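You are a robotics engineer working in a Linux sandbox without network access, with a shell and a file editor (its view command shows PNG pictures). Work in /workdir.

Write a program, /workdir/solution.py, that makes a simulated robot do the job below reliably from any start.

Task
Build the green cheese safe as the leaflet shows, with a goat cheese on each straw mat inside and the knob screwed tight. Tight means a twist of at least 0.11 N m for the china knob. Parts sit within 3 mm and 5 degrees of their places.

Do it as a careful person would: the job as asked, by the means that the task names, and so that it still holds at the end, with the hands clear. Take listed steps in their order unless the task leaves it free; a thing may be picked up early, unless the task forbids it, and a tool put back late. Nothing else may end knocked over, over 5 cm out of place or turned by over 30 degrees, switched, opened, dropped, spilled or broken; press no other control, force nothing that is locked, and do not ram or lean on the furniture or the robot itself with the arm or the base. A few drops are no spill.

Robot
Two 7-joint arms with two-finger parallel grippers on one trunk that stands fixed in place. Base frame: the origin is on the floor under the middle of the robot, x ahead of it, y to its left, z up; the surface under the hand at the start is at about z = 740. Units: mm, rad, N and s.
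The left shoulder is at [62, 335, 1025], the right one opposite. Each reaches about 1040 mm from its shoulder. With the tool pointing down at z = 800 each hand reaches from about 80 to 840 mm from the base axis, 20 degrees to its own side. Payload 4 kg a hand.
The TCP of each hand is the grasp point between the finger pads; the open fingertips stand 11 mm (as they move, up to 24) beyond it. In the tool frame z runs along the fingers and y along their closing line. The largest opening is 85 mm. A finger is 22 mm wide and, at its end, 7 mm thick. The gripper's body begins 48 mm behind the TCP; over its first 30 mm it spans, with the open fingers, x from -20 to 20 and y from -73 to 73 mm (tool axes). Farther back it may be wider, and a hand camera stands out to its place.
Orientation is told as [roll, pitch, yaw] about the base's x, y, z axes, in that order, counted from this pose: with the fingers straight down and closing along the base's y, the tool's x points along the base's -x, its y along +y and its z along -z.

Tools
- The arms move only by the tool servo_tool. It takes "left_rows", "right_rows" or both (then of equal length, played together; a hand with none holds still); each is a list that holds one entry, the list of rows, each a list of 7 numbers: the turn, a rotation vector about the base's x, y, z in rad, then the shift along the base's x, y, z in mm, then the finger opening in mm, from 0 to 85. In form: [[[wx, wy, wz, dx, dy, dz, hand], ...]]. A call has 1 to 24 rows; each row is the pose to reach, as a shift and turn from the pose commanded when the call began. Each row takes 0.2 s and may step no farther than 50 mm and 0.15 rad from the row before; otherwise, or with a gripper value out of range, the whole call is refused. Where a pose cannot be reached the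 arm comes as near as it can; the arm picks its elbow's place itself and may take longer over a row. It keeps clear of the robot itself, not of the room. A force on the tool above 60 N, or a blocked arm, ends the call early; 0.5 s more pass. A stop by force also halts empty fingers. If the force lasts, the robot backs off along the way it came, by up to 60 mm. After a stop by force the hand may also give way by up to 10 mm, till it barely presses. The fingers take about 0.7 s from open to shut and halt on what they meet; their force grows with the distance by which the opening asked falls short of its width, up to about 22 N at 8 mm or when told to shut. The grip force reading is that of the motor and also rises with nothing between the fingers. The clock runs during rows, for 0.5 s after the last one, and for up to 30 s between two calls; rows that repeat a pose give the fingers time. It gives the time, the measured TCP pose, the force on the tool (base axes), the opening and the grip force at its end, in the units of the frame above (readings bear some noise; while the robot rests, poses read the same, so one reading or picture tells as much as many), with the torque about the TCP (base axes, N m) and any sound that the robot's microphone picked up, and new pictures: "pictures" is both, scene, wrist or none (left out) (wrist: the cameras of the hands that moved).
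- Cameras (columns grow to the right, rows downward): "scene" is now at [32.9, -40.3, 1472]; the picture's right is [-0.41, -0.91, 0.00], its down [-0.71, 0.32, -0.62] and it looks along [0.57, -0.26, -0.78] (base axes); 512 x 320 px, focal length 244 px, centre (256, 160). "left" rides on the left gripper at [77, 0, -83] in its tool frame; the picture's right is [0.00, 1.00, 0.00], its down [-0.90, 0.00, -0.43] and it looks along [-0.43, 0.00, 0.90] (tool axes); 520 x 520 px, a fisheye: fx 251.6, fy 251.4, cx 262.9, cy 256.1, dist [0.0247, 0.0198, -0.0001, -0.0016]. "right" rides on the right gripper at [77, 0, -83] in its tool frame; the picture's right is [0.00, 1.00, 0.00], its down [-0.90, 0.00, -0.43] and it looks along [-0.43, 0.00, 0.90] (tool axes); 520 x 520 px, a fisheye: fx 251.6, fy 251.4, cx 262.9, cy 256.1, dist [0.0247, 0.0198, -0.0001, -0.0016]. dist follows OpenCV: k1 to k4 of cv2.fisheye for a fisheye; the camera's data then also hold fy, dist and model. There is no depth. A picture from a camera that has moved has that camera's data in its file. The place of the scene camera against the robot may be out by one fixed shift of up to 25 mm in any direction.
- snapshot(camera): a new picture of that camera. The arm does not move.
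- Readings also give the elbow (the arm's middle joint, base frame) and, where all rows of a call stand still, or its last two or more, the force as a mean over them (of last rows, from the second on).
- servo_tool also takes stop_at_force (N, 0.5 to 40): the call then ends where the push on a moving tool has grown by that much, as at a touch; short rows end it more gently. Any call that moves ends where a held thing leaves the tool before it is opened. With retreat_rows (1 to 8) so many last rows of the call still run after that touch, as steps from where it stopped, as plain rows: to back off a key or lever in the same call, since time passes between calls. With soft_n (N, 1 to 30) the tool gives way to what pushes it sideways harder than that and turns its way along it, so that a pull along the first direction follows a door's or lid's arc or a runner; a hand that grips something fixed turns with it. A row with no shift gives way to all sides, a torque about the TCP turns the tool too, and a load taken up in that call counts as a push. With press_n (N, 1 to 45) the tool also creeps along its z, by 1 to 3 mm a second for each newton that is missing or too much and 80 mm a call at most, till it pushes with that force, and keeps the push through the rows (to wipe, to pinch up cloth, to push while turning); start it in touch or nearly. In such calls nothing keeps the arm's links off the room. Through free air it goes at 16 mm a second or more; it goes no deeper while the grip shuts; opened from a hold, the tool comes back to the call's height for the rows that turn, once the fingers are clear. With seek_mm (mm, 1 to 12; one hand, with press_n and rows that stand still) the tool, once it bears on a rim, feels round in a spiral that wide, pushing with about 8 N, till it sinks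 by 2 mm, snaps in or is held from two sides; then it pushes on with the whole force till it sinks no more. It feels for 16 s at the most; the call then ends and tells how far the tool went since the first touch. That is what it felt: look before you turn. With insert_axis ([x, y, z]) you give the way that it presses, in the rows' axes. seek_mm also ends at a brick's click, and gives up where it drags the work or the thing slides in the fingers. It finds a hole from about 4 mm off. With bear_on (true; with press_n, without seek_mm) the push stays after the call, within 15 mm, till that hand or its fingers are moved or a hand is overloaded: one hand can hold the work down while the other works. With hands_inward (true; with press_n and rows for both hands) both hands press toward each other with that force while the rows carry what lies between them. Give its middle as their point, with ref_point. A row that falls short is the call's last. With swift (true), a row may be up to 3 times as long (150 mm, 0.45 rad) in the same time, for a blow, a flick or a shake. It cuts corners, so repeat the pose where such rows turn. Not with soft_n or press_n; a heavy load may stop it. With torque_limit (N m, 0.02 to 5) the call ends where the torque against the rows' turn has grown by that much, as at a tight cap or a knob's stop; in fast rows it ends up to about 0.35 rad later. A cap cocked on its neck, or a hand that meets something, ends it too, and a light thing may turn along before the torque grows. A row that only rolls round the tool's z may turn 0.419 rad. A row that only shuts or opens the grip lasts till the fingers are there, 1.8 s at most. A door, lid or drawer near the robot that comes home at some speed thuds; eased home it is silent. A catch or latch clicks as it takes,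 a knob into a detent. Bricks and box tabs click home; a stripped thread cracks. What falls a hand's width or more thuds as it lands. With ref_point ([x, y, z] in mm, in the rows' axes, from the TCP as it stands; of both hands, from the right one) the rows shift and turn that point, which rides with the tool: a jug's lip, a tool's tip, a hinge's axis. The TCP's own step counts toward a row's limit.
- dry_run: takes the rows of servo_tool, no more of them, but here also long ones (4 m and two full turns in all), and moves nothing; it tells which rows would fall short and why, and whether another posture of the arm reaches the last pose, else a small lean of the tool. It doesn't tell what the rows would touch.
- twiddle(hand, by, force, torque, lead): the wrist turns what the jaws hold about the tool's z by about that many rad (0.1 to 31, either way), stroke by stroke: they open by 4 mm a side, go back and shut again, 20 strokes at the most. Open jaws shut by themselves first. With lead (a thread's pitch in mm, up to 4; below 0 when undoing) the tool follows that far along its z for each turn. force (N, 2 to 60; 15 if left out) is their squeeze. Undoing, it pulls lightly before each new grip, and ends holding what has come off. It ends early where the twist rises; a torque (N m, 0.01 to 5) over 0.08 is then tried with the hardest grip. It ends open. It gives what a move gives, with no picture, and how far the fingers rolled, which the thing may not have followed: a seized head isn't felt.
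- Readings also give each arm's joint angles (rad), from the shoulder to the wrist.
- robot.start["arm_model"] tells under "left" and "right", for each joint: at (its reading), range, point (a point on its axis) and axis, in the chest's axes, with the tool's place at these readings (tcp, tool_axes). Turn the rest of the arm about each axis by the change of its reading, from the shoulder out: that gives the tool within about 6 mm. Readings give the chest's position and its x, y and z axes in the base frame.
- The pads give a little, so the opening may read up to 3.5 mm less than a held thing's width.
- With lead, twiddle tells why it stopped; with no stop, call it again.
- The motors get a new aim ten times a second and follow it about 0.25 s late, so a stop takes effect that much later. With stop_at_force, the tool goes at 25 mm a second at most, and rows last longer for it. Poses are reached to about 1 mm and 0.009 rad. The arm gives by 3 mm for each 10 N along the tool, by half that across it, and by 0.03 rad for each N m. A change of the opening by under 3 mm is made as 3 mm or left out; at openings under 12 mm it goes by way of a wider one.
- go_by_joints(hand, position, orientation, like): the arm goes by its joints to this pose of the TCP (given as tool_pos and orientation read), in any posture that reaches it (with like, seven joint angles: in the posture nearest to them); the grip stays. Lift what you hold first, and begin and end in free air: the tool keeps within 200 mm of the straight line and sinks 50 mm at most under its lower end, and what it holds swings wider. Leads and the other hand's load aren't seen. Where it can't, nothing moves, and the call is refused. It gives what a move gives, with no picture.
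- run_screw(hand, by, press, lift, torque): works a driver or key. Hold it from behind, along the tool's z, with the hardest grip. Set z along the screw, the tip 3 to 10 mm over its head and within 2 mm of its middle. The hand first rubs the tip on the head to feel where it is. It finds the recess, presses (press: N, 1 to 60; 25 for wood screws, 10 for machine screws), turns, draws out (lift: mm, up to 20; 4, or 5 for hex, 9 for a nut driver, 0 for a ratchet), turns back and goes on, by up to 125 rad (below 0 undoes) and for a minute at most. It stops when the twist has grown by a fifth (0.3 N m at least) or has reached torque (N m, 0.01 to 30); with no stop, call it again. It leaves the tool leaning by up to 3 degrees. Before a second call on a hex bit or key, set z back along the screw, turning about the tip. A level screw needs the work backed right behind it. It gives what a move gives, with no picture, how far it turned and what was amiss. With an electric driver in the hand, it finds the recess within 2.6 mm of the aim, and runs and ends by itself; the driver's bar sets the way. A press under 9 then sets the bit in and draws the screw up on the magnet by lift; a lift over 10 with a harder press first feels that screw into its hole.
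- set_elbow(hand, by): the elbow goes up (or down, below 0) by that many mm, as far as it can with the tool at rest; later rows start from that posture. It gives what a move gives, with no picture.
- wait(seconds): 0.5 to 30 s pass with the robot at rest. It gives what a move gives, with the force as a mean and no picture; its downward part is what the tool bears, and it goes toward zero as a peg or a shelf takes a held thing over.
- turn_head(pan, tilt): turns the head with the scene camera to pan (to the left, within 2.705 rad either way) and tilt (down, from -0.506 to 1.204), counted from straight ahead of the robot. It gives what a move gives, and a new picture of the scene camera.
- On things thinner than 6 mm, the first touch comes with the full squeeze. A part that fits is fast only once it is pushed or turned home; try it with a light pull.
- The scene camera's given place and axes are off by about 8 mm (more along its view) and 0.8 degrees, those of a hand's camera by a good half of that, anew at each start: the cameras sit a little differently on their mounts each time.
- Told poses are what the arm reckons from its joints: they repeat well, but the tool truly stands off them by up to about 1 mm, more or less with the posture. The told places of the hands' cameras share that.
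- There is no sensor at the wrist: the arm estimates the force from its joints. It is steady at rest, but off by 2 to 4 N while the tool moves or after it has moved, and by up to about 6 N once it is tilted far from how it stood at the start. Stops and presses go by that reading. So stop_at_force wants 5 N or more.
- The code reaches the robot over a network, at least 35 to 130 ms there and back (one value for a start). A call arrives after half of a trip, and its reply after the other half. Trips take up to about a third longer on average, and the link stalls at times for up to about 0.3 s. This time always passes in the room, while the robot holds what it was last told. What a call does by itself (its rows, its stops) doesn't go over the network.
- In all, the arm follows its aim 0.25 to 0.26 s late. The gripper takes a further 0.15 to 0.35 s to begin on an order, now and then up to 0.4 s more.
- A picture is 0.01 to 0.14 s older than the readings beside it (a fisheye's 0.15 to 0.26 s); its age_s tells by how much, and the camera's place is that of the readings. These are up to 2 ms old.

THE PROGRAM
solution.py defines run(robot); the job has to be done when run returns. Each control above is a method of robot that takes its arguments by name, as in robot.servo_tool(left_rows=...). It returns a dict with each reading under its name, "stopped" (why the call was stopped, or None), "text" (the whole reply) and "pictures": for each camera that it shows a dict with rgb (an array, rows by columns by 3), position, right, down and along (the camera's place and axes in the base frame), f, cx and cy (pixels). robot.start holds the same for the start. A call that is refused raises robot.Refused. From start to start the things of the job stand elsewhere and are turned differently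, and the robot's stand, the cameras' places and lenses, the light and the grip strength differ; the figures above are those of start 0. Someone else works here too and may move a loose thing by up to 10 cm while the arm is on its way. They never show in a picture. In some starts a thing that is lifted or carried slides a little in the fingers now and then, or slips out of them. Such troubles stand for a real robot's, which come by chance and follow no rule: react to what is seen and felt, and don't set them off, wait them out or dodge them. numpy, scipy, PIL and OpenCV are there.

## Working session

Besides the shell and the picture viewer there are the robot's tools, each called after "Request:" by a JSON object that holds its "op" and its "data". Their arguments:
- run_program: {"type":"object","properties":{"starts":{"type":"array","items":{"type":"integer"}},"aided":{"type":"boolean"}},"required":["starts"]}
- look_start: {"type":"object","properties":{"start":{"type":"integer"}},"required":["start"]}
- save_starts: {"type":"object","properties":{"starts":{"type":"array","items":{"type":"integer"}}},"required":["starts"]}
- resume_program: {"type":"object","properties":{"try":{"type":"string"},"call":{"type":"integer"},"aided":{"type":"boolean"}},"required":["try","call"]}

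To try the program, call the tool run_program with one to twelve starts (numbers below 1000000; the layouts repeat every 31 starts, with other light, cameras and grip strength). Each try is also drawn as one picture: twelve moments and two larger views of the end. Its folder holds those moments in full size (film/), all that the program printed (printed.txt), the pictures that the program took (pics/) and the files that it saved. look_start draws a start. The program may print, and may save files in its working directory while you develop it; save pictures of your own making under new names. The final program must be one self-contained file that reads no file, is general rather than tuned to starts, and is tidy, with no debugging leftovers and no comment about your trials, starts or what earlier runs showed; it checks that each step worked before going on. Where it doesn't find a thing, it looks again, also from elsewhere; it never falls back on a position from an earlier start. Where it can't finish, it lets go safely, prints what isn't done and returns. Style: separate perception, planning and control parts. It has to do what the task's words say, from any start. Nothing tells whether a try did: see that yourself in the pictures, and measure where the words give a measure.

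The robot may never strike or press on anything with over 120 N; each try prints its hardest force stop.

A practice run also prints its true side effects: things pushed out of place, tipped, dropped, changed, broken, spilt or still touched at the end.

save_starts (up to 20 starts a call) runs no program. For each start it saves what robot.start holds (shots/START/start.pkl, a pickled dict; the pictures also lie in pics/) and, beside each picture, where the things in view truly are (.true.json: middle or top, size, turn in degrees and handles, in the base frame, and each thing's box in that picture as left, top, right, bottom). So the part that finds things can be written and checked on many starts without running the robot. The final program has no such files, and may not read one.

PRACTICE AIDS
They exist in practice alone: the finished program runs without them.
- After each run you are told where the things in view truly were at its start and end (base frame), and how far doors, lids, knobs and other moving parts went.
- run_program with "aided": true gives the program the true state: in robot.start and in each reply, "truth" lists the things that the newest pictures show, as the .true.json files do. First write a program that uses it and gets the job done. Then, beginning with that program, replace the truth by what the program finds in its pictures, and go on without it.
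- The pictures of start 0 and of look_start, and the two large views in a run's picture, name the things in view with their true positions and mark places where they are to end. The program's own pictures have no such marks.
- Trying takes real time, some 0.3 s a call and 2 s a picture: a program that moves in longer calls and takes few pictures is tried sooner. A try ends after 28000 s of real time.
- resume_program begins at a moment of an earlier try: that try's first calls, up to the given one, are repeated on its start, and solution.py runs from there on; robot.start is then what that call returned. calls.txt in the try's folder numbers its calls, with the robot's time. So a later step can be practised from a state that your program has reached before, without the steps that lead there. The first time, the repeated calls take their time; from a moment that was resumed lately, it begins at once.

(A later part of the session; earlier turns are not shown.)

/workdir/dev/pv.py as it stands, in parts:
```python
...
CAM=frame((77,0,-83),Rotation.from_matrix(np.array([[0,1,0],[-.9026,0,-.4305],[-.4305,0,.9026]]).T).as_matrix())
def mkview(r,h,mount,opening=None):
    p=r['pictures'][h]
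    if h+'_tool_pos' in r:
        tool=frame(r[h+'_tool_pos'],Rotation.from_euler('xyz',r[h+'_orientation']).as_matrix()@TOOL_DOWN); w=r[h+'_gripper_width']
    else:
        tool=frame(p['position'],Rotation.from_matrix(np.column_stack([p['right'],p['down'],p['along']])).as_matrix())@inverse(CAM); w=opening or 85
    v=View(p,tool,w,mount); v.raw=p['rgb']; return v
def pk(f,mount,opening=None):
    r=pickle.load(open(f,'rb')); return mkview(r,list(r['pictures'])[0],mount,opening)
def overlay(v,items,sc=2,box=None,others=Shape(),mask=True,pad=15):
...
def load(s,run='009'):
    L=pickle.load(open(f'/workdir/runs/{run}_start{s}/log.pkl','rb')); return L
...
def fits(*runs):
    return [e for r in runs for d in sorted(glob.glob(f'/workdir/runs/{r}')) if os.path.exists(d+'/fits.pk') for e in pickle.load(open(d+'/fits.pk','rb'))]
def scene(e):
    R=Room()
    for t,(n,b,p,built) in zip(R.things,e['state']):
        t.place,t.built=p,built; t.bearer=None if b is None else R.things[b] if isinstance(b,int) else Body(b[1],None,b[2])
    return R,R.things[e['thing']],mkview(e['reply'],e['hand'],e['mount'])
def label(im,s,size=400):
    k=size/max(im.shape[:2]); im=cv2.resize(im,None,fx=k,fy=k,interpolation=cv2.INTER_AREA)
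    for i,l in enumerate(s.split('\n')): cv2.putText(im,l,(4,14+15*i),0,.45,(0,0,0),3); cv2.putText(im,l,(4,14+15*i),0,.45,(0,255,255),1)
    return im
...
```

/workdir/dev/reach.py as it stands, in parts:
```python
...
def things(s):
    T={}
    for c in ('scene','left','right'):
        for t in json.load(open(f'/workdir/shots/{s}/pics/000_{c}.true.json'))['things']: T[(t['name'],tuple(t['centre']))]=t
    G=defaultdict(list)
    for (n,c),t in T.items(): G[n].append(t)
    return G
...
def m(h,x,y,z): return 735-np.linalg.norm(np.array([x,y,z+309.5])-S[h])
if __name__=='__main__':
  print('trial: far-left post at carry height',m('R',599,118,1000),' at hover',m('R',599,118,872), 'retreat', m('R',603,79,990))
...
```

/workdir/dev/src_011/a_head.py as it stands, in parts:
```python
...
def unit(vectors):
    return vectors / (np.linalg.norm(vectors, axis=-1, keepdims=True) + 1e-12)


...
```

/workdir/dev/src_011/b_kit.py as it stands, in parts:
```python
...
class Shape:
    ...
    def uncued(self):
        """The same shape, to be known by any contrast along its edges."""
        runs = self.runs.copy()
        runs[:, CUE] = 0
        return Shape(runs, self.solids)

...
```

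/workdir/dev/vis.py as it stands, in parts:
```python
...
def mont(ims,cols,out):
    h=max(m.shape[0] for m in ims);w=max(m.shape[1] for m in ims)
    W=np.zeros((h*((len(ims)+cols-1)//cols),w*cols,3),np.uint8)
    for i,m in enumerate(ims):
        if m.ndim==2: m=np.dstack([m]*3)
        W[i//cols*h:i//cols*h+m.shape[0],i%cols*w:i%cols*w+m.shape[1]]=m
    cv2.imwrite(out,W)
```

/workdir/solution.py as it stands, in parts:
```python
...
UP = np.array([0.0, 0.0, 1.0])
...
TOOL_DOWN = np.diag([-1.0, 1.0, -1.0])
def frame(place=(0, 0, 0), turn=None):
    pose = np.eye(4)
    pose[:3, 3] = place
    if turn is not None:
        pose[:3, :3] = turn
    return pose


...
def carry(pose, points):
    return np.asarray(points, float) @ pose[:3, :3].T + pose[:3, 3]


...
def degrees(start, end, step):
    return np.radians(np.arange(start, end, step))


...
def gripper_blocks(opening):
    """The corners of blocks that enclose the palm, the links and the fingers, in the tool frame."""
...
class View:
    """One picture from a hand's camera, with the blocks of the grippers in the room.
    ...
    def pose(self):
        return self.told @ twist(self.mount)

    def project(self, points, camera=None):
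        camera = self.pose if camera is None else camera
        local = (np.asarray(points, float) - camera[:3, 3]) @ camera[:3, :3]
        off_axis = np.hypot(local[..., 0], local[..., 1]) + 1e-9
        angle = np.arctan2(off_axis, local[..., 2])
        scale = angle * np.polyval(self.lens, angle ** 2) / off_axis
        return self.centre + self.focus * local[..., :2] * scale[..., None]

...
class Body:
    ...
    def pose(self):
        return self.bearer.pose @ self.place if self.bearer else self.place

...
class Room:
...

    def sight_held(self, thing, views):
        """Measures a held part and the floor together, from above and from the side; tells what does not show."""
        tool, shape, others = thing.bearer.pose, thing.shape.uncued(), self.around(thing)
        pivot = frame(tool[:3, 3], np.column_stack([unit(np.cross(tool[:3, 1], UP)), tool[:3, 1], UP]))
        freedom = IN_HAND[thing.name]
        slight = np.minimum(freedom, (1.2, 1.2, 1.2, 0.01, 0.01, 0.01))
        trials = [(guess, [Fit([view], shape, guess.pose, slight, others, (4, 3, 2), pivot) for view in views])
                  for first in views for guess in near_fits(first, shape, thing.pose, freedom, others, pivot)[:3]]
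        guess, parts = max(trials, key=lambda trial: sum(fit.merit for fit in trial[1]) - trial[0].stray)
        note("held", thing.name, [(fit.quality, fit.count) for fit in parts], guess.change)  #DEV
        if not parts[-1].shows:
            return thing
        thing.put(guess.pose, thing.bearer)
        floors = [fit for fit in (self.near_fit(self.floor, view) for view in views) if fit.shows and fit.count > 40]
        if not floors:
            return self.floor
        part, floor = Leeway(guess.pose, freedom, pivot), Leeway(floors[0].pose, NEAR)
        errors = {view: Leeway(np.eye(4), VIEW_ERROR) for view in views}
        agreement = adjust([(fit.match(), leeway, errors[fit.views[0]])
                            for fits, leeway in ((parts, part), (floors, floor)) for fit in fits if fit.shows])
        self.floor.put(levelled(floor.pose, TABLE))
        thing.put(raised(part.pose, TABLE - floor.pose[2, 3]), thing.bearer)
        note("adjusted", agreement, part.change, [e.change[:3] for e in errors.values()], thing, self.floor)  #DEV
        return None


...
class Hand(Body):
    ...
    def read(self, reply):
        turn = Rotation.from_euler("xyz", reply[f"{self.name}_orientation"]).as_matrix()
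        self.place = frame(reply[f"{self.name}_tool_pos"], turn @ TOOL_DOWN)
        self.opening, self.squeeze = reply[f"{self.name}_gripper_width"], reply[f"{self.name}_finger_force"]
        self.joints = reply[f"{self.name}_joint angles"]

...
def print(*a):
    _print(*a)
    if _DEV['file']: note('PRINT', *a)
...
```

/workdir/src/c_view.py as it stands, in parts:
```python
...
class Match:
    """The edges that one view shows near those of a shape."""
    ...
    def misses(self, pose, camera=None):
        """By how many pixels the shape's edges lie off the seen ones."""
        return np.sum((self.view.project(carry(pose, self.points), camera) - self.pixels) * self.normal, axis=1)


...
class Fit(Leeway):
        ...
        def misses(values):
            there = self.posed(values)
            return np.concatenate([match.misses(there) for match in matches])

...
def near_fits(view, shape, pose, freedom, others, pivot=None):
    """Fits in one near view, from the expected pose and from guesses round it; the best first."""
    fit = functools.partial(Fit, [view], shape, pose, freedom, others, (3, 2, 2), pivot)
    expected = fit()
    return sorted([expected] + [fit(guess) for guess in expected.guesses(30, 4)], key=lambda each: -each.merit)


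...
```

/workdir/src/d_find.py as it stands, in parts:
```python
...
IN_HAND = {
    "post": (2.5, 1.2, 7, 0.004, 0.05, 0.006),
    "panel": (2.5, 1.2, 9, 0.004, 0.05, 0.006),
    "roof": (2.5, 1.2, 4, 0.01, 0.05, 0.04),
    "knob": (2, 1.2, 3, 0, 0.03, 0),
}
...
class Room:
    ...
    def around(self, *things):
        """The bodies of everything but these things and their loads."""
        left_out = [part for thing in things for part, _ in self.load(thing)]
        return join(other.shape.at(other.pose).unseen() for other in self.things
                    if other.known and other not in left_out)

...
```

Request:
{"op": "run_program", "data": {"starts": [67,70,82,95], "aided": true}}

```text
start 67: the program ran to its end; ended at 313 s after 136 calls; force stops 0; side effects: none; picture: runs/013_start67/film.png
truly, at the start (base frame, mm): cheese safe floor middle [588.0, 47.0, 754.0], turned -92.0 degrees; grooved post middle [671.0, -95.0, 810.0], turned -95.0 degrees; gauze panel middle [498.0, -138.0, 794.0], turned 13.0 degrees; grooved post middle [666.0, -153.0, 810.0], turned -95.0 degrees; gauze panel middle [507.0, -179.0, 794.0], turned 13.0 degrees; grooved post middle [661.0, -211.0, 810.0], turned -5.0 degrees; gauze panel middle [517.0, -220.0, 794.0], turned 13.0 degrees; grooved post middle [656.0, -269.0, 810.0], turned -5.0 degrees; gauze panel middle [527.0, -261.0, 794.0], turned 13.0 degrees; goat cheese middle [653.0, 317.0, 756.0], turned 109.0 degrees; goat cheese middle [834.0, 282.0, 756.0], turned 29.0 degrees; cheese safe roof middle [506.0, 285.0, 768.0], turned -83.0 degrees; china knob middle [674.0, 218.0, 757.0], turned 124.0 degrees; panel holder middle [512.0, -199.0, 752.0], turned -77.0 degrees; post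 holder middle [663.0, -182.0, 750.0], turned -95.0 degrees; cheese safe leaflet middle [828.0, -5.0, 873.0], turned -93.0 degrees
truly, at the end (base frame, mm): cheese safe floor middle [509.0, 53.0, 754.0], turned -94.0 degrees; grooved post middle [447.0, 126.0, 818.0], turned -94.0 degrees; gauze panel middle [498.0, -138.0, 794.0], turned 13.0 degrees; grooved post middle [582.0, 116.0, 818.0], turned 176.0 degrees; gauze panel middle [507.0, -179.0, 794.0], turned 13.0 degrees; grooved post middle [661.0, -211.0, 810.0], turned -5.0 degrees; gauze panel middle [517.0, -220.0, 794.0], turned 13.0 degrees; grooved post middle [436.0, -10.0, 818.0], turned -3.0 degrees; gauze panel middle [527.0, -261.0, 794.0], turned 13.0 degrees; goat cheese middle [530.0, 29.0, 784.0], turned 104.0 degrees; goat cheese middle [491.0, 76.0, 784.0], turned 24.0 degrees; cheese safe roof middle [506.0, 285.0, 768.0], turned -83.0 degrees; china knob middle [674.0, 218.0, 757.0], turned 124.0 degrees; hive roof middle [498.0, -585.0, 768.0], turned -90.0 degrees; panel holder middle [512.0, -199.0, 752.0], turned -77.0 degrees; crown board middle [660.0, -585.0, 750.0], turned -90.0 degrees
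Hitch: the post does not show where it should
Hitch: the post does not show where it should
Hitch: the post does not show where it should
Hitch: the post does not show where it should
Not done: stand the posts in the floor; slide the panels between the posts; set the roof on the posts; screw the knob tight.
time 312.8 calls 136 cpu 20

start 70: the program ran to its end; ended at 351 s after 142 calls; force stops 0; side effects: none; picture: runs/013_start70/film.png
truly, at the start (base frame, mm): cheese safe floor middle [588.0, -17.0, 754.0], turned -86.0 degrees; grooved post middle [655.0, -173.0, 810.0], turned -83.0 degrees; gauze panel middle [524.0, -198.0, 794.0], turned -10.0 degrees; grooved post middle [662.0, -231.0, 810.0], turned -83.0 degrees; gauze panel middle [517.0, -239.0, 794.0], turned -10.0 degrees; grooved post middle [669.0, -288.0, 810.0], turned 7.0 degrees; gauze panel middle [509.0, -280.0, 794.0], turned -10.0 degrees; grooved post middle [676.0, -346.0, 810.0], turned 7.0 degrees; gauze panel middle [502.0, -322.0, 794.0], turned -10.0 degrees; goat cheese middle [690.0, 157.0, 756.0], turned -164.0 degrees; goat cheese middle [783.0, 262.0, 756.0], turned -1.0 degrees; cheese safe roof middle [535.0, 222.0, 768.0], turned 75.0 degrees; china knob middle [713.0, 305.0, 757.0], turned -161.0 degrees; panel holder middle [513.0, -260.0, 752.0], turned -100.0 degrees; post holder middle [666.0, -260.0, 750.0], turned -83.0 degrees; hive roof middle [498.0, -635.0, 768.0], turned -90.0 degrees
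truly, at the end (base frame, mm): cheese safe floor middle [587.0, -19.0, 754.0], turned -87.0 degrees; grooved post middle [656.0, -173.0, 810.0], turned -83.0 degrees; gauze panel middle [524.0, -198.0, 794.0], turned -10.0 degrees; grooved post middle [651.0, 53.0, 818.0], turned -177.0 degrees; gauze panel middle [517.0, -239.0, 794.0], turned -10.0 degrees; grooved post middle [670.0, -288.0, 810.0], turned 7.0 degrees; gauze panel middle [509.0, -280.0, 794.0], turned -10.0 degrees; grooved post middle [678.0, -346.0, 810.0], turned 9.0 degrees; gauze panel middle [502.0, -322.0, 794.0], turned -10.0 degrees; goat cheese middle [611.0, -39.0, 784.0], turned -161.0 degrees; goat cheese middle [564.0, 2.0, 784.0], turned -13.0 degrees; cheese safe roof middle [535.0, 222.0, 768.0], turned 75.0 degrees; china knob middle [713.0, 305.0, 757.0], turned -161.0 degrees; hive roof middle [498.0, -635.0, 768.0], turned -90.0 degrees; panel holder middle [513.0, -260.0, 752.0], turned -100.0 degrees; post holder middle [667.0, -259.0, 750.0], turned -83.0 degrees
Hitch: the post does not show where it should
Hitch: the post does not show where it should
Hitch: the post does not show where it should
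Hitch: the post does not show where it should
Hitch: the post does not show where it should
Hitch: the post does not show where it should
Hitch: the post does not show where it should
Not done: stand the posts in the floor; slide the panels between the posts; set the roof on the posts; screw the knob tight.
time 350.6 calls 142 cpu 20

start 82: the program ran to its end; ended at 324 s after 141 calls; force stops 0; side effects: none; picture: runs/013_start82/film.png
truly, at the start (base frame, mm): cheese safe floor middle [710.0, -74.0, 754.0], turned -94.0 degrees; grooved post middle [739.0, -223.0, 810.0], turned -93.0 degrees; gauze panel middle [613.0, -246.0, 794.0], turned -7.0 degrees; grooved post middle [736.0, -281.0, 810.0], turned -93.0 degrees; gauze panel middle [608.0, -288.0, 794.0], turned -7.0 degrees; grooved post middle [733.0, -339.0, 810.0], turned -3.0 degrees; gauze panel middle [603.0, -329.0, 794.0], turned -7.0 degrees; grooved post middle [729.0, -397.0, 810.0], turned -3.0 degrees; gauze panel middle [598.0, -371.0, 794.0], turned -7.0 degrees; goat cheese middle [784.0, 95.0, 756.0], turned -94.0 degrees; goat cheese middle [859.0, 293.0, 756.0], turned -56.0 degrees; cheese safe roof middle [605.0, 153.0, 768.0], turned -79.0 degrees; china knob middle [616.0, 318.0, 757.0], turned 57.0 degrees; panel holder middle [606.0, -309.0, 752.0], turned -97.0 degrees; post holder middle [734.0, -310.0, 750.0], turned -93.0 degrees
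truly, at the end (base frame, mm): cheese safe floor middle [588.0, -69.0, 754.0], turned -97.0 degrees; grooved post middle [739.0, -222.0, 810.0], turned -93.0 degrees; gauze panel middle [613.0, -246.0, 794.0], turned -7.0 degrees; grooved post middle [735.0, -280.0, 810.0], turned -93.0 degrees; gauze panel middle [608.0, -288.0, 794.0], turned -7.0 degrees; grooved post middle [732.0, -338.0, 810.0], turned -3.0 degrees; gauze panel middle [603.0, -329.0, 794.0], turned -7.0 degrees; grooved post middle [512.0, -129.0, 818.0], turned -5.0 degrees; gauze panel middle [598.0, -371.0, 794.0], turned -7.0 degrees; goat cheese middle [609.0, -94.0, 784.0], turned -102.0 degrees; goat cheese middle [570.0, -47.0, 784.0], turned -64.0 degrees; cheese safe roof middle [605.0, 153.0, 768.0], turned -79.0 degrees; china knob middle [616.0, 318.0, 757.0], turned 57.0 degrees; panel holder middle [606.0, -309.0, 752.0], turned -97.0 degrees; hive roof middle [598.0, -685.0, 768.0], turned -90.0 degrees; post holder middle [734.0, -309.0, 750.0], turned -93.0 degrees
Hitch: the post does not show where it should
Hitch: a part could not be set in as it was held
Hitch: the post does not show where it should
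Hitch: the post does not show where it should
Hitch: the post does not show where it should
Hitch: the post does not show where it should
Not done: stand the posts in the floor; slide the panels between the posts; set the roof on the posts; screw the knob tight.
time 324.0 calls 141 cpu 19

start 95: the program ran to its end; ended at 356 s after 153 calls; force stops 0; side effects: none; picture: runs/013_start95/film.png
truly, at the start (base frame, mm): cheese safe floor middle [647.0, -93.0, 754.0], turned -73.0 degrees; grooved post middle [743.0, -316.0, 810.0], turned -79.0 degrees; gauze panel middle [610.0, -280.0, 794.0], turned -10.0 degrees; grooved post middle [753.0, -373.0, 810.0], turned -79.0 degrees; gauze panel middle [603.0, -322.0, 794.0], turned -10.0 degrees; grooved post middle [764.0, -430.0, 810.0], turned 11.0 degrees; gauze panel middle [596.0, -363.0, 794.0], turned -10.0 degrees; grooved post middle [775.0, -487.0, 810.0], turned 11.0 degrees; gauze panel middle [589.0, -405.0, 794.0], turned -10.0 degrees; goat cheese middle [875.0, 239.0, 756.0], turned 125.0 degrees; goat cheese middle [766.0, 165.0, 756.0], turned 55.0 degrees; cheese safe roof middle [605.0, 141.0, 768.0], turned 88.0 degrees; china knob middle [743.0, 289.0, 757.0], turned -105.0 degrees; panel holder middle [600.0, -342.0, 752.0], turned -100.0 degrees
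truly, at the end (base frame, mm): cheese safe floor middle [609.0, -107.0, 754.0], turned -75.0 degrees; grooved post middle [561.0, -190.0, 818.0], turned 17.0 degrees; gauze panel middle [610.0, -280.0, 794.0], turned -10.0 degrees; grooved post middle [658.0, -24.0, 818.0], turned -165.0 degrees; gauze panel middle [603.0, -322.0, 794.0], turned -10.0 degrees; grooved post middle [692.0, -155.0, 818.0], turned 105.0 degrees; gauze panel middle [596.0, -363.0, 794.0], turned -10.0 degrees; grooved post middle [775.0, -488.0, 810.0], turned 10.0 degrees; gauze panel middle [589.0, -405.0, 794.0], turned -10.0 degrees; goat cheese middle [585.0, -91.0, 784.0], turned 109.0 degrees; goat cheese middle [637.0, -123.0, 784.0], turned 55.0 degrees; cheese safe roof middle [605.0, 141.0, 768.0], turned 88.0 degrees; china knob middle [743.0, 289.0, 757.0], turned -105.0 degrees; panel holder middle [600.0, -342.0, 752.0], turned -100.0 degrees; hive roof middle [598.0, -735.0, 768.0], turned -90.0 degrees; post holder middle [759.0, -402.0, 750.0], turned -79.0 degrees
Hitch: the post does not show where it should
Hitch: the post does not show where it should
Hitch: the post does not show where it should
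Hitch: the post does not show where it should
Hitch: the holder is not where it was
Not done: stand the posts in the floor; slide the panels between the posts; set the roof on the posts; screw the knob tight.
time 355.9 calls 153 cpu 19
```

```bash
cd /workdir/dev; cat > rp.py <<'EOF'
"""Replays a run with its own solution.py; collects every near look (kind, views, state)."""
import sys,pickle,os,types,io,contextlib
import numpy as np
def records(run):
    with open(f'/workdir/runs/{run}/log.pk','rb') as f:
        while True:
            try: yield pickle.load(f)
            except EOFError: return
class End(BaseException): pass
class Fake:
    class Refused(Exception): pass
    def __init__(s,run,g): s.it=records(run); s.start=next(s.it)[2]; s.g=g; s.last=s.start
    def __getattr__(s,name):
        def call(**a):
            try: n,args,r=next(s.it)
            except StopIteration: raise End()
            assert n==name,(n,name)
            s.g['_DEV']['n']+=1
            if isinstance(r,str): raise s.Refused(r)
            s.g['_DEV']['t']=r.get('time_s',0)
            if r.get('truth'): s.g['_DEV']['truth']=r['truth']
            s.last=r; return r
        return call
def collect(run):
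    g={'__name__':'sol'}; exec(compile(open(f'/workdir/runs/{run}/solution.py').read(),'sol','exec'),g); out=[]; fk=Fake(run,g); R=g['Room']
    def state(room): return [(t.name,None if t.bearer is None else room.things.index(t.bearer) if t.bearer in room.things else ('hand',t.bearer.name,t.bearer.pose.copy()),None if t.place is None else t.place.copy(),t.built) for t in room.things]
    def wrapm(name):
        f=getattr(R,name)
        def w(self,thing,views,*a,**k):
            V=views if isinstance(views,list) else [views]
            hands=[[h for h in('left','right') if h in fk.last.get('pictures',{}) and np.allclose(fk.last['pictures'][h]['position'],v.told[:3,3])][0] for v in V]
            e=dict(kind=name,run=run,n=g['_DEV']['n'],thing=self.things.index(thing),name=thing.name,state=state(self),args=a,hands=hands,mounts=[v.mount.copy() for v in V],reply=fk.last)
            r=f(self,thing,views,*a,**k); e['result']=getattr(r,'name',r); e['after']=state(self); out.append(e); return r
        setattr(R,name,w)
    for m in('sight','settle','sight_held'): wrapm(m)
    try:
        with contextlib.redirect_stdout(io.StringIO()): g['_run'](fk)
    except End: pass
    except Exception as e: print('replay ended',repr(e))
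    pickle.dump(out,open(f'/workdir/runs/{run}/fits.pk','wb')); return out
if __name__=='__main__':
    for r in sys.argv[1:]: print(r,len(collect(r)),flush=True)
EOF
python3 - <<'EOF'
s=open('pv.py').read()
i=s.index('def mkview'); j=s.index('def pk(')
s=s[:i]+'''def toolof(r,h): return frame(r[h+'_tool_pos'],Rotation.from_euler('xyz',r[h+'_orientation']).as_matrix()@TOOL_DOWN)
def mkview(r,h,mount):
    p=r['pictures'][h]; blocks=[carry(toolof(r,k),b) for k in('left','right') for b in gripper_blocks(r[k+'_gripper_width'])]
    v=View(p,blocks,mount); v.raw=p['rgb']; v.tool=toolof(r,h); return v
'''+s[j:]
s=s.replace("def scene(e):","def scene(e,key='state'):").replace("zip(R.things,e['state'])","zip(R.things,e[key])")
s=s.replace("mkview(e['reply'],e['hand'],e['mount'])","([mkview(e['reply'],h,m) for h,m in zip(e['hands'],e['mounts'])] if 'hands' in e else [mkview(e['reply'],e['hand'],e['mount'])])")
s+='''
def upright(im,v,p):
    a,b=v.project([p,p+30*UP]); d=-(b-a); ang=np.degrees(np.arctan2(d[0],-d[1])); h,w=im.shape[:2]
    return cv2.warpAffine(im,cv2.getRotationMatrix2D((w/2,h/2),ang,1),(w,h),flags=cv2.INTER_CUBIC)
'''
open('pv.py','w').write(s)
EOF
(python3 rp.py 013_start67 013_start70 & python3 rp.py 013_start82 013_start95; wait); grep -hE "held|adjusted|insert|CAUGHT|built|PRINT|dry.*short" ../runs/013_start67/notes.txt ../runs/013_start95/notes.txt | cut -c1-200 | head -64
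```

```text
013_start82 39
013_start67 46
013_start95 49
013_start70 38
16 46s built True [0.067 0.64 0.007] <cheese 609,25,784 err -0.4,1.4,0.0 t0>
27 70s built True [0.13 0.25 -0.23] <cheese 566,71,784 err -1.7,0.8,-0.2 t0>
37 93s held post [[0.38 33] [0.87 22]] [0.97 0.87 -0.28 -0.004 0.007 0.001]
37 93s adjusted 0.97 [0.22 -0.080 -0.45 -0.000 -0.009 -0.000] [[-0.097 0.22 0.50] [-0.15 0.56 -0.71]] <post 517,-19,855 err -0.3,0.1,-1.5 y-0 t0> <floor 588,48,754 err 0.1,1.0,0.0 y-0 t0>
37 93s insert post [-0.47 -2.16 37.5] [-0.008 0.003 -0.002] [-1.40 -0.50 -0.60]
40 100s held post [[0.86 33] [0.90 21]] [0.89 0.46 2.78 -0.004 0.031 0.001]
40 100s adjusted 0.99 [0.54 -0.009 -0.37 0.000 -0.001 -0.000] [[-0.22 0.20 0.58] [-0.13 0.66 -0.68]] <post 517,-18,819 err 0.5,0.3,1.3 y-0 t0> <floor 589,48,754 err 0.5,1.0,0.0 y-0 t0>
40 100s insert post [-0.49 0.76 1.34] [0.026 0.001 0.004] [2.30 -0.30 1.00]
43 104s built True [0.11 -0.29 -0.25] <post 517,-18,818 err -0.5,-0.3,-0.3 y-0 t0>
60 138s held post [[0.23 33] [0.82 22]] [1.15 0.50 0.62 0.001 0.002 -0.001]
60 138s adjusted 0.96 [-0.67 0.10 0.70 0.000 -0.003 -0.000] [[0.20 -0.14 0.19] [-0.18 0.31 -0.89]] <post 586,110,857 err -0.6,0.1,1.0 y0 t0> <floor 514,47,754 err -0.0,-0.2,0.0 y-0 t0>
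60 138s insert post [1.47 -1.41 39.0] [-0.004 0.003 0.001] [1.20 -1.40 -0.40]
63 144s held post [[0.38 34] [0.92 21]] [0.88 -0.023 -1.39 -0.002 0.003 0.000]
63 144s adjusted 0.95 [-0.70 0.059 0.27 0.000 0.005 0.000] [[0.22 -0.52 0.074] [-0.031 0.011 -1.12]] <post 588,108,819 err -0.2,0.4,0.5 y0 t0> <floor 514,47,754 err -0.4,-0.3,0.0 y0 t0>
63 144s insert post [-1.16 0.46 0.55] [0.004 -0.005 -0.006] [0.70 -0.60 4.30]
66 148s built True [0.068 -0.069 -0.50] <post 587,108,818 err -0.5,0.1,-0.5 y-0 t0>
74 166s held post [[0.54 33] [0.93 22]] [1.05 0.46 -0.35 0.001 0.004 -0.001]
74 166s adjusted 0.96 [0.50 -0.93 -0.62 0.001 0.003 0.000] [[-0.33 0.36 0.61] [0.40 0.45 -1.65]] <post 454,119,855 err -0.4,0.1,-1.8 y0 t0> <floor 513,48,754 err -0.5,0.8,0.0 y-0 t0>
74 166s insert post [2.17 1.59 37.2] [0.008 0.008 0.004] [-0.50 0.90 -0.50]
77 173s held post [[0.14 35] [0.74 21]] [0.049 -0.52 3.04 -0.001 0.012 0.000]
77 173s adjusted 0.92 [0.31 0.023 -1.14 0.000 -0.004 0.000] [[-0.71 0.24 0.63] [0.27 0.31 -1.29]] <post 452,122,819 err -0.0,-0.2,-0.2 y1 t1> <floor 513,48,754 err -0.7,0.6,0.0 y0 t0>
77 173s insert post [-0.88 0.16 0.76] [0.000 0.007 -0.005] [-0.40 1.10 1.80]
80 177s built True [0.072 0.097 -0.37] <post 452,120,818 err 0.3,-0.6,-0.4 y1 t0>
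87 192s held post [[0.26 34] [0.71 23]] [0.13 -0.083 1.49 -0.000 0.019 -0.001]
87 192s adjusted 0.94 [0.76 0.034 0.29 -0.000 0.006 -0.001] [[-1.26 0.44 0.80] [0.68 0.47 -1.82]] <post 575,-27,857 err -1.1,1.1,2.3 y-0 t0> <floor 513,47,754 err -0.7,0.5,0.0 y-0 t0>
87 192s insert post [-0.068 1.23 39.3] [0.003 0.028 0.000] [0.40 -0.10 0.40]
90 197s held post [[0.83 36] [0.80 23]] [-0.64 0.93 -1.95 -0.002 -0.014 0.000]
90 197s adjusted 0.94 [0.67 -0.65 -0.46 -0.003 -0.003 0.001] [[-0.73 0.17 0.69] [0.46 0.68 -1.73]] <post 575,-27,829 err 0.4,1.5,-0.6 y-0 t1> <floor 514,48,754 err -0.4,1.0,0.0 y-0 t0>
90 197s insert post [-0.55 -1.07 11.4] [-0.001 -0.016 0.003] [-0.40 1.00 0.70]
90 197s CAUGHT post 1
92 200s held post [[0.84 36] [0.72 23]] [-0.48 0.71 0.19 -0.002 -0.002 0.000]
92 200s adjusted 0.95 [0.45 -0.75 -0.22 -0.001 -0.001 -0.000] [[-0.90 0.35 0.75] [0.80 0.65 -1.73]] <post 575,-28,843 err 0.1,1.3,-0.8 y-0 t1> <floor 514,48,754 err -0.5,0.9,0.0 y-0 t0>
92 200s insert post [-1.78 -1.26 25.2] [-0.006 -0.019 0.003] [0.10 -1.20 -2.00]
95 206s held post [[0.19 34] [0.78 16]] [0.62 0.71 1.80 0.003 0.024 -0.001]
95 206s adjusted 0.94 [-0.14 -0.18 1.70 -0.000 -0.004 -0.000] [[-0.99 0.33 0.70] [0.50 0.59 -1.57]] <post 575,-26,821 err 0.2,1.4,2.9 y1 t0> <floor 514,48,754 err -0.3,0.7,0.0 y-0 t0>
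95 206s insert post [0.36 0.93 2.95] [0.004 0.016 -0.003] [1.30 1.10 2.50]
97 209s held post [[0.11 33] [0.70 16]] [-0.85 -0.30 1.31 -0.000 0.009 -0.000]
97 209s adjusted 0.94 [0.32 -0.036 -0.61 -0.000 -0.009 -0.000] [[-1.10 0.24 0.72] [0.43 0.63 -1.71]] <post 574,-26,822 err -0.7,1.5,3.6 y-0 t1> <floor 513,48,754 err -0.6,0.6,0.0 y-0 t0>
97 209s insert post [0.26 1.16 3.60] [-0.001 0.009 0.001] [-0.10 -0.60 9.50]
97 209s CAUGHT post 2
99 220s held post [[0.099 39] [0.086 14]] [-0.13 -1.33 -1.05 -0.000 0.005 0.000]
100 221s held post [[0.086 35] [0.094 15]] [-0.65 -0.25 1.18 -0.000 0.021 -0.000]
100 221s PRINT Hitch: the post does not show where it should
109 246s held post [[0.096 37] [0.21 23]] [0.67 -0.44 -4.83 -0.000 -0.007 0.000]
110 247s held post [[0.052 39] [0.28 21]] [-0.28 -1.70 -0.050 -0.000 0.007 0.000]
110 247s PRINT Hitch: the post does not show where it should
119 271s held post [[0.11 33] [0.086 21]] [0.054 -0.22 3.08 -0.000 0.037 0.000]
120 272s held post [[0.11 35] [0.076 23]] [0.65 -0.20 -5.30 -0.000 -0.005 0.000]
120 272s PRINT Hitch: the post does not show where it should
129 297s held post [[0.099 33] [0.086 21]] [-0.31 -0.24 3.78 0.000 0.033 0.000]
130 298s held post [[0.10 35] [0.061 22]] [-2.37 -0.37 -0.93 0.000 -0.021 0.000]
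130 298s PRINT Hitch: the post does not show where it should
136 313s PRINT Not done: stand the posts in the floor; slide the panels between the posts; set the roof on the posts; screw the knob tight.
16 46s built True [-0.30 0.31 -0.21] <cheese 675,-105,784 err 0.4,2.5,-0.2 t0>
21 58s pinch 48.2 49.8 0.90 stopped in row 6 (left hand): the held thing left the tool; the commanded pose is now the measured one
29 73s built True [0.65 0.54 0.37] <cheese 622,-77,784 err 1.3,1.5,0.4 t0>
39 97s held post [[0.46 35] [0.72 23]] [1.68 0.64 -2.45 -0.001 0.011 -0.000]
39 97s adjusted 0.94 [-0.52 -0.30 3.25 -0.000 0.007 0.000] [[0.046 0.76 0.14] [-0.069 -0.14 -0.82]] <post 605,-176,857 err 1.1,-0.4,1.3 y0 t0> <floor 648,-93,754 err 1.3,-0.2,0.0 y0 t0>
39 97s insert post [1.17 1.15 39.3] [-0.006 0.014 -0.004] [-0.40 -0.80 1.30]
42 104s held post [[0.11 38] [0.86 21]] [0.38 -1.39 -1.10 -0.000 0.016 0.000]
42 104s adjusted 0.95 [-0.036 0.003 -2.01 0.000 -0.007 0.000] [[-0.20 0.64 0.094] [0.010 -0.17 -0.73]] <post 604,-179,817 err 2.3,-1.5,-0.8 y-0 t0> <floor 649,-93,754 err 1.6,-0.0,0.0 y0 t0>
42 104s insert post [-0.40 -1.68 -0.79] [-0.003 0.004 -0.008] [-1.10 -1.80 6.60]
45 108s built True [0.095 -0.38 -0.15] <post 605,-178,818 err 1.9,0.1,-0.1 y0 t0>
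62 145s held post [[0.17 37] [0.81 23]] [-1.10 -0.21 -2.13 0.000 0.003 -0.000]
```

```bash
cd /workdir/dev; cat > t23.py <<'EOF'
from pv import *
ims=[]; key=os.environ.get('K','after')
for spec in sys.argv[1:]:
    run,ns=spec.split(':'); ns=[int(x) for x in ns.split(',')]
    for e in fits(run):
        if e['n'] in ns and e['kind']=='sight_held':
            R,t,V=scene(e,key)
            for v in V:
                c=v.project(carry(t.pose,(0,0,50 if t.name in('post','panel') else 20))); r=int(os.environ.get('R',95)) if v is V[1] else 130
                box=np.clip(np.r_[c-r,c+r],0,520).astype(int)
                for items in ([[(t.shape,t.pose)]]+([[]] if 'RAW' in os.environ else [])):
                    im=overlay(v,items,sc=3,box=box,others=R.around(t),mask=bool(items))
                    ims.append(label(im,'%s #%d'%(run[4:],e['n']),int(os.environ.get('S',450))))
mont(ims,4,'/workdir/v/a.png')
EOF
RAW=1 python3 t23.py 013_start67:60,97,109 013_start70:38,39,40,41 | head; grep -E "held|PRINT" ../runs/013_start70/notes.txt | cut -c1-120 | head -8
```

```text
41 102s held post [[0.86 33] [0.93 22]] [0.80 0.41 -1.30 -0.003 0.010 0.001]
44 109s held post [[0.14 33] [0.083 22]] [-0.077 -0.95 0.31 -0.001 -0.011 0.000]
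45 110s held post [[0.17 33] [0.055 22]] [0.44 0.26 2.09 0.000 -0.011 -0.000]
45 110s PRINT Hitch: the post does not show where it should
56 137s held post [[0.15 33] [0.000 23]] [0.80 -0.66 -0.83 -0.000 0.001 0.000]
57 138s held post [[0.14 34] [0.004 23]] [1.13 -0.64 -1.15 -0.000 0.003 0.000]
57 138s PRINT Hitch: the post does not show where it should
68 165s held post [[0.84 33] [0.91 22]] [0.39 0.45 0.98 0.000 -0.007 -0.000]Traceback (most recent call last):
  File "/workdir/dev/t23.py", line 12, in <module>
    im=overlay(v,items,sc=3,box=box,others=R.around(t),mask=bool(items))
  File "/workdir/dev/pv.py", line 25, in overlay
    if box=='auto' and P:
       ^^^^^^^^^^^
ValueError: The truth value of an array with more than one element is ambiguous. Use a.any() or a.all()
```

View /workdir/v/a.png

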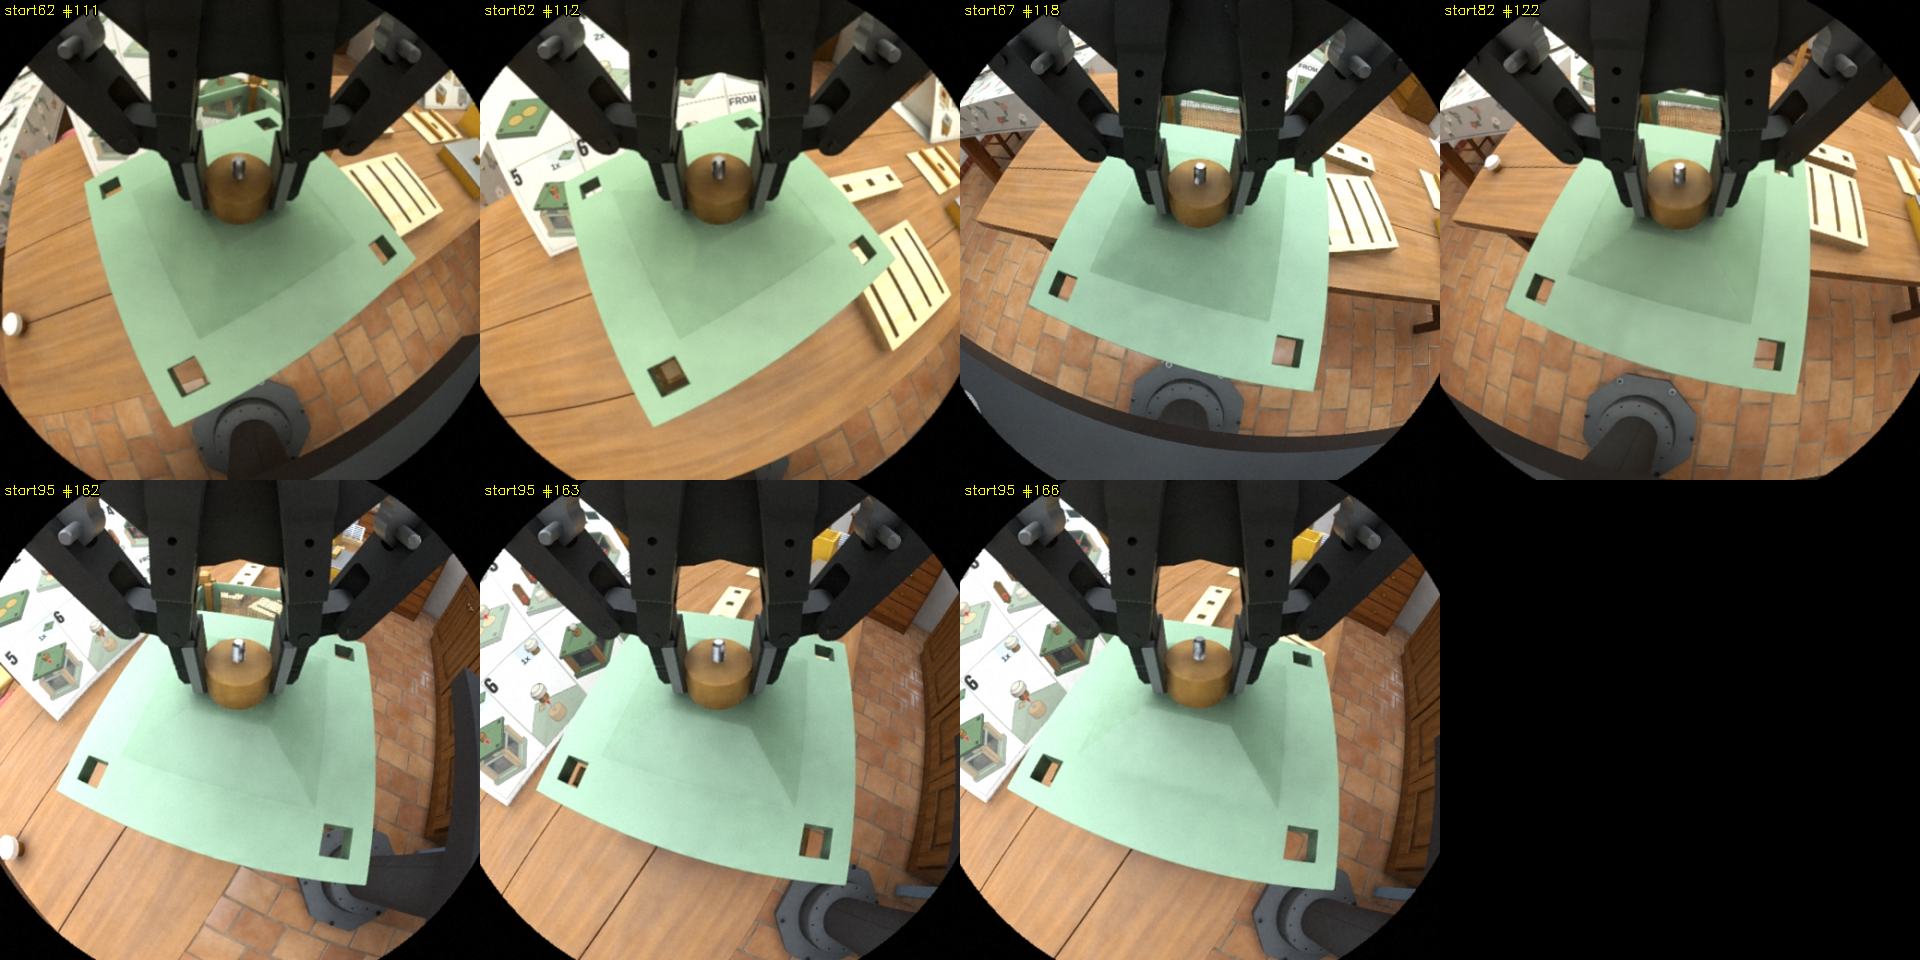

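```bash
cd /workdir/dev; sed -i "s/if box=='auto' and P:/if isinstance(box,str) and P:/" pv.py; RAW=1 python3 t23.py 013_start67:60,109 013_start70:41,44
```

```text
(no output)
```

View /workdir/v/a.png

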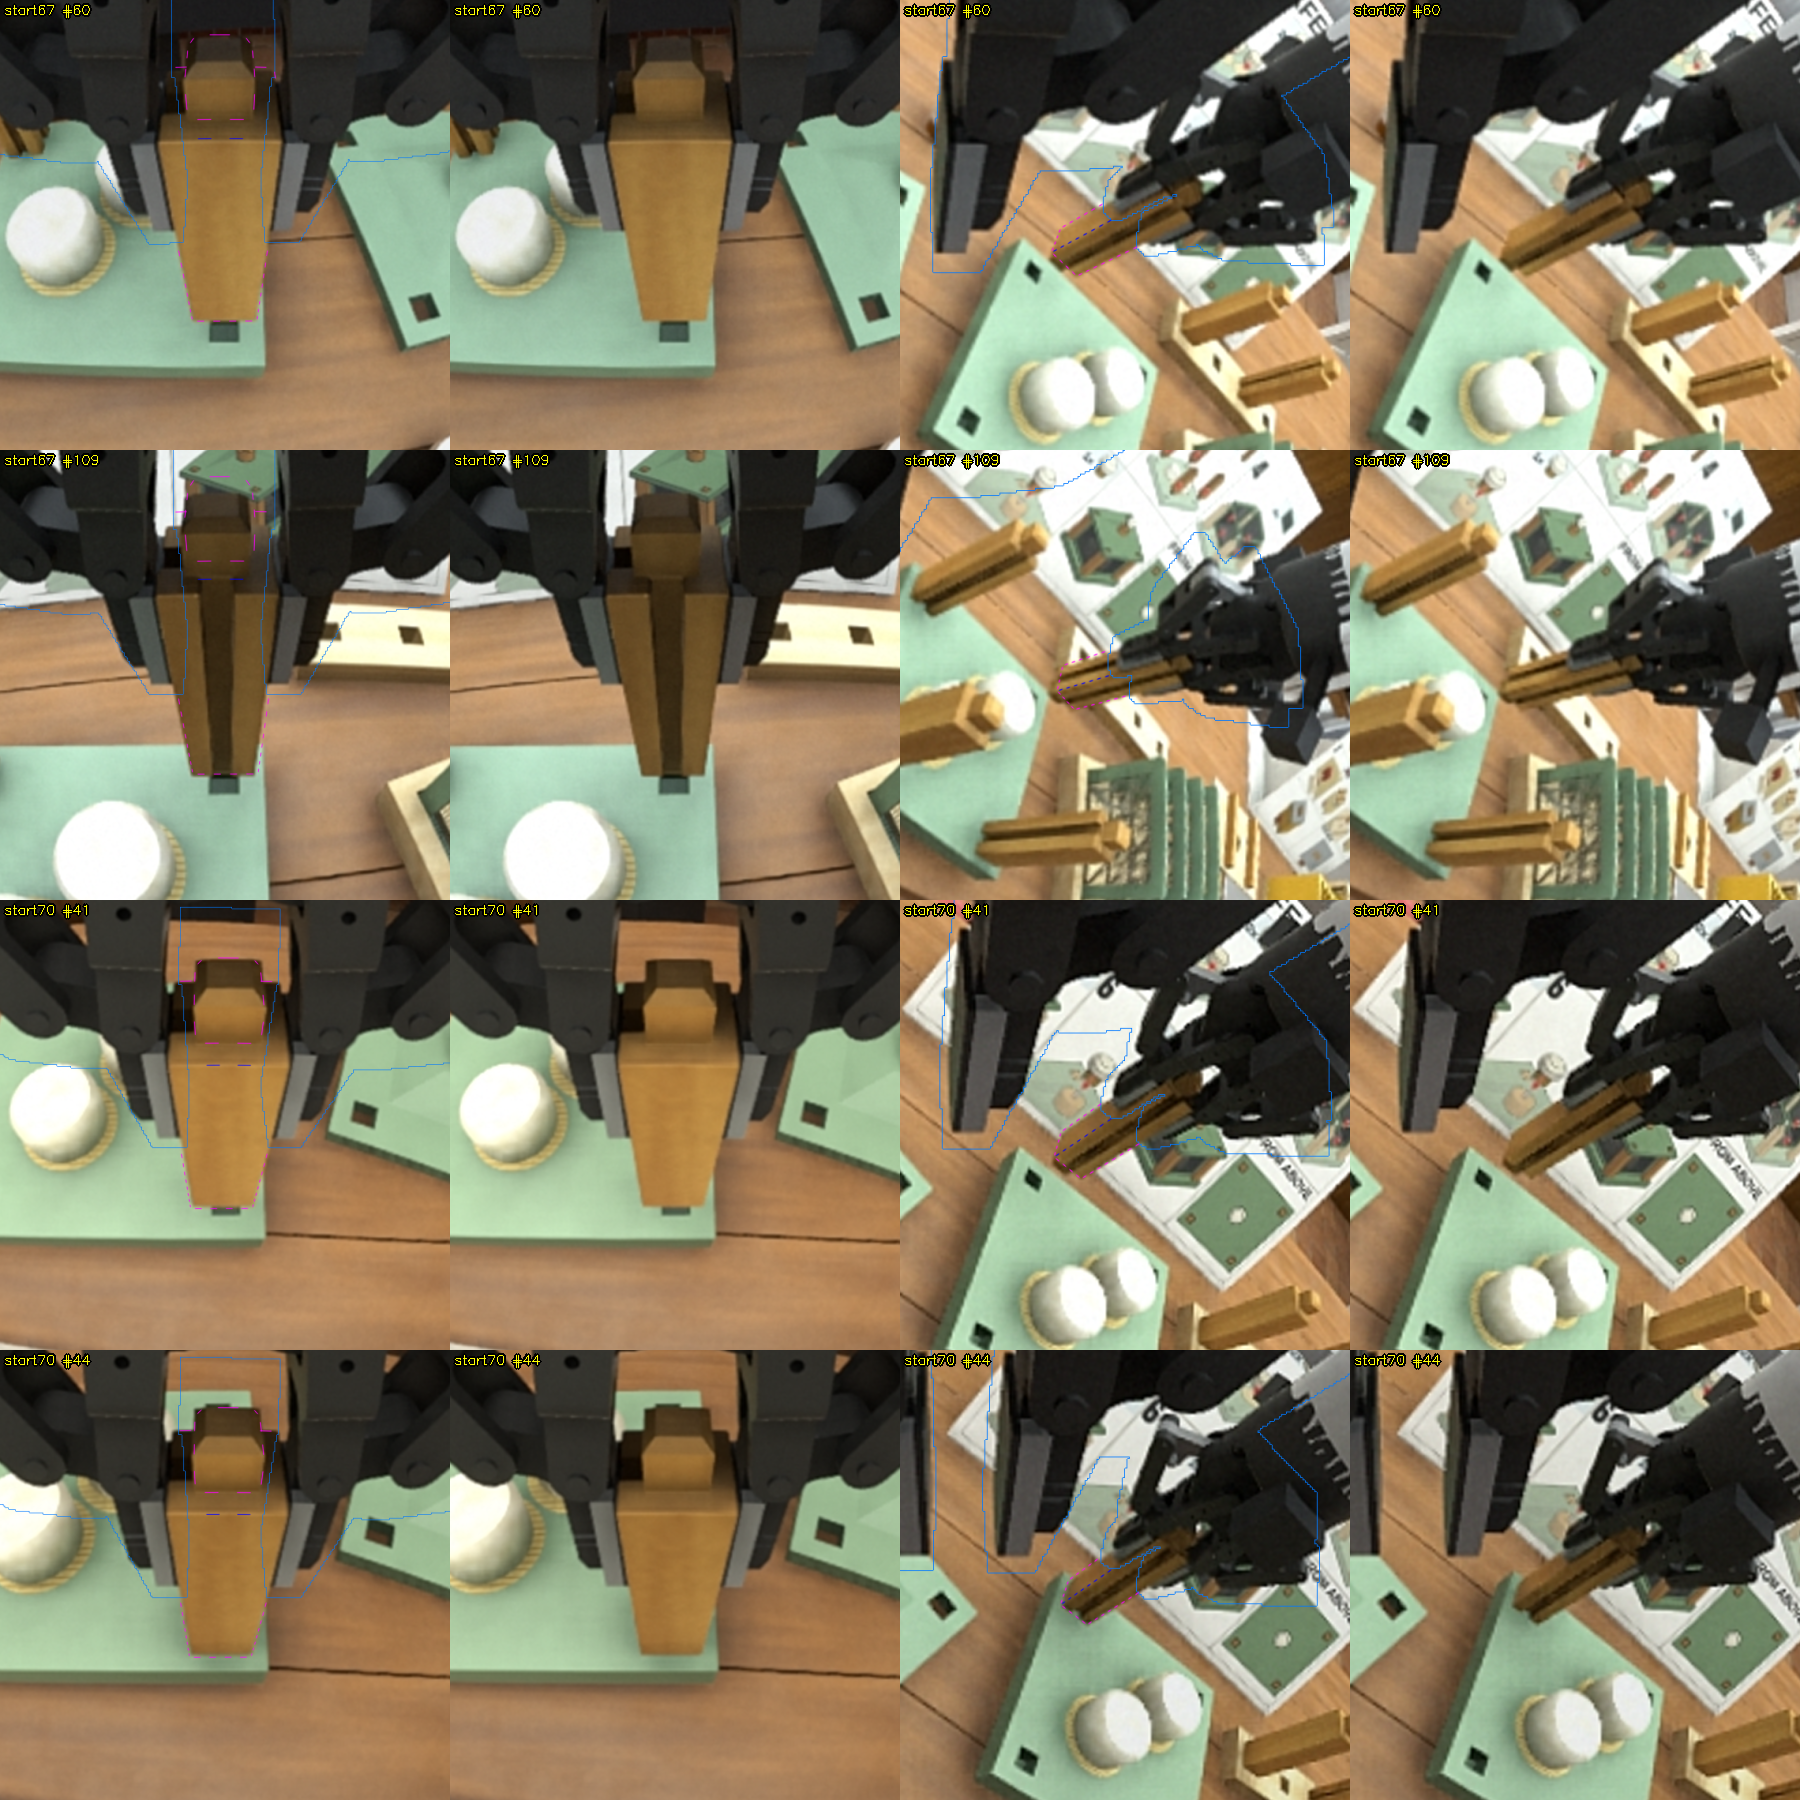

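```bash
cd /workdir/dev; cat > t24.py <<'EOF'
from pv import *
e=[e for e in fits('013_start70') if e['n']==44 and e['kind']=='sight_held'][0]
R,t,V=scene(e)
tool=t.bearer.pose; pivot=frame(tool[:3, 3], np.column_stack([unit(np.cross(tool[:3, 1], UP)), tool[:3, 1], UP]))
print(pivot, np.linalg.det(pivot[:3,:3])); print(t.pose[:3,:3]@t.pose[:3,:3].T*1000)
for v in V:
    for f in near_fits(v,t.shape.uncued(),t.pose,IN_HAND['post'],R.around(t),pivot): print(f.quality,f.count,f.merit,f.change)
    m=Match(v,t.shape.uncued(),t.pose,R.around(t),3); print(m.weight,m.misses(t.pose))
EOF
python3 t24.py
```

```text
[[ -1.     0.07   0.   650.2 ]
 [ -0.07  -1.     0.    55.7 ]
 [  0.     0.01   1.   852.4 ]
 [  0.     0.     0.     1.  ]] 0.9999758171266504
[[1000.   -0.    0.]
 [  -0. 1000.    0.]
 [   0.    0. 1000.]]
0.2134106984772209 33 8.208580469413786 [-0.08 -0.95  0.31 -0.   -0.01  0.  ]
0.1579778416018865 29 6.245354362958289 [ 0.1  -1.16 -0.33 -0.    0.03  0.  ]
0.15904955854304328 31 5.376700241822585 [ 0.27 -0.71  6.93 -0.    0.02  0.  ]
0.18434037182133184 33 4.298891551326075 [-0.39 -1.67  3.93 -0.   -0.    0.  ]
0.11201315812235907 34 3.998856267577488 [ 0.03 -0.95 -0.16 -0.    0.02  0.  ]
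[1. 1. 1. 1. 1. 1. 1. 1. 1. 1. 1. 1. 1. 1. 1. 1. 1. 1. 1. 1. 1. 1. 1. 1. 1. 1. 1. 1. 1. 1. 1. 1. 1. 1. 1.] [ 1.12  1.1   1.12  1.18  0.85  0.1   0.03  0.13  0.1   0.35  0.88  0.37 -0.4  -0.08  1.34  1.12  1.01  0.99  0.79  0.66  0.91  0.83 -0.53 -0.52  0.91  0.85  0.12 -0.55
 -0.51 -1.77 -0.82 -0.98 -0.77 -0.6  -1.66]
0.6444194589627186 20 14.335835172783007 [ 0.45  0.2   1.97  0.   -0.01  0.  ]
0.5204304174408969 21 11.374643050282634 [ 0.33  0.17  1.96  0.   -0.01  0.  ]
0.37669932802352324 21 8.651199917855642 [ 0.09  0.07  1.44  0.    0.   -0.  ]
0.48766771274491916 14 4.5324951507007905 [-4.25 -1.68  2.32 -0.    0.07 -0.  ]
0.46587177341881375 16 4.208162084262802 [-4.01 -0.92 16.58 -0.    0.11 -0.  ]
[1. 1. 1. 1. 1. 1. 1. 1. 1. 1. 1. 1. 1. 1. 1. 1. 1. 1. 1. 1. 1. 1. 1. 1. 1. 1. 1. 1. 1.] [ 0.63  0.43  0.52  0.61 -0.02  0.62  1.32  0.04 -0.48 -3.02  0.82  0.65  0.78  0.89  0.73  0.12  0.99  0.89  0.93  0.26  0.79 -0.26 -0.41 -0.25 -0.35 -0.37 -0.38 -0.39
 -0.32]
```

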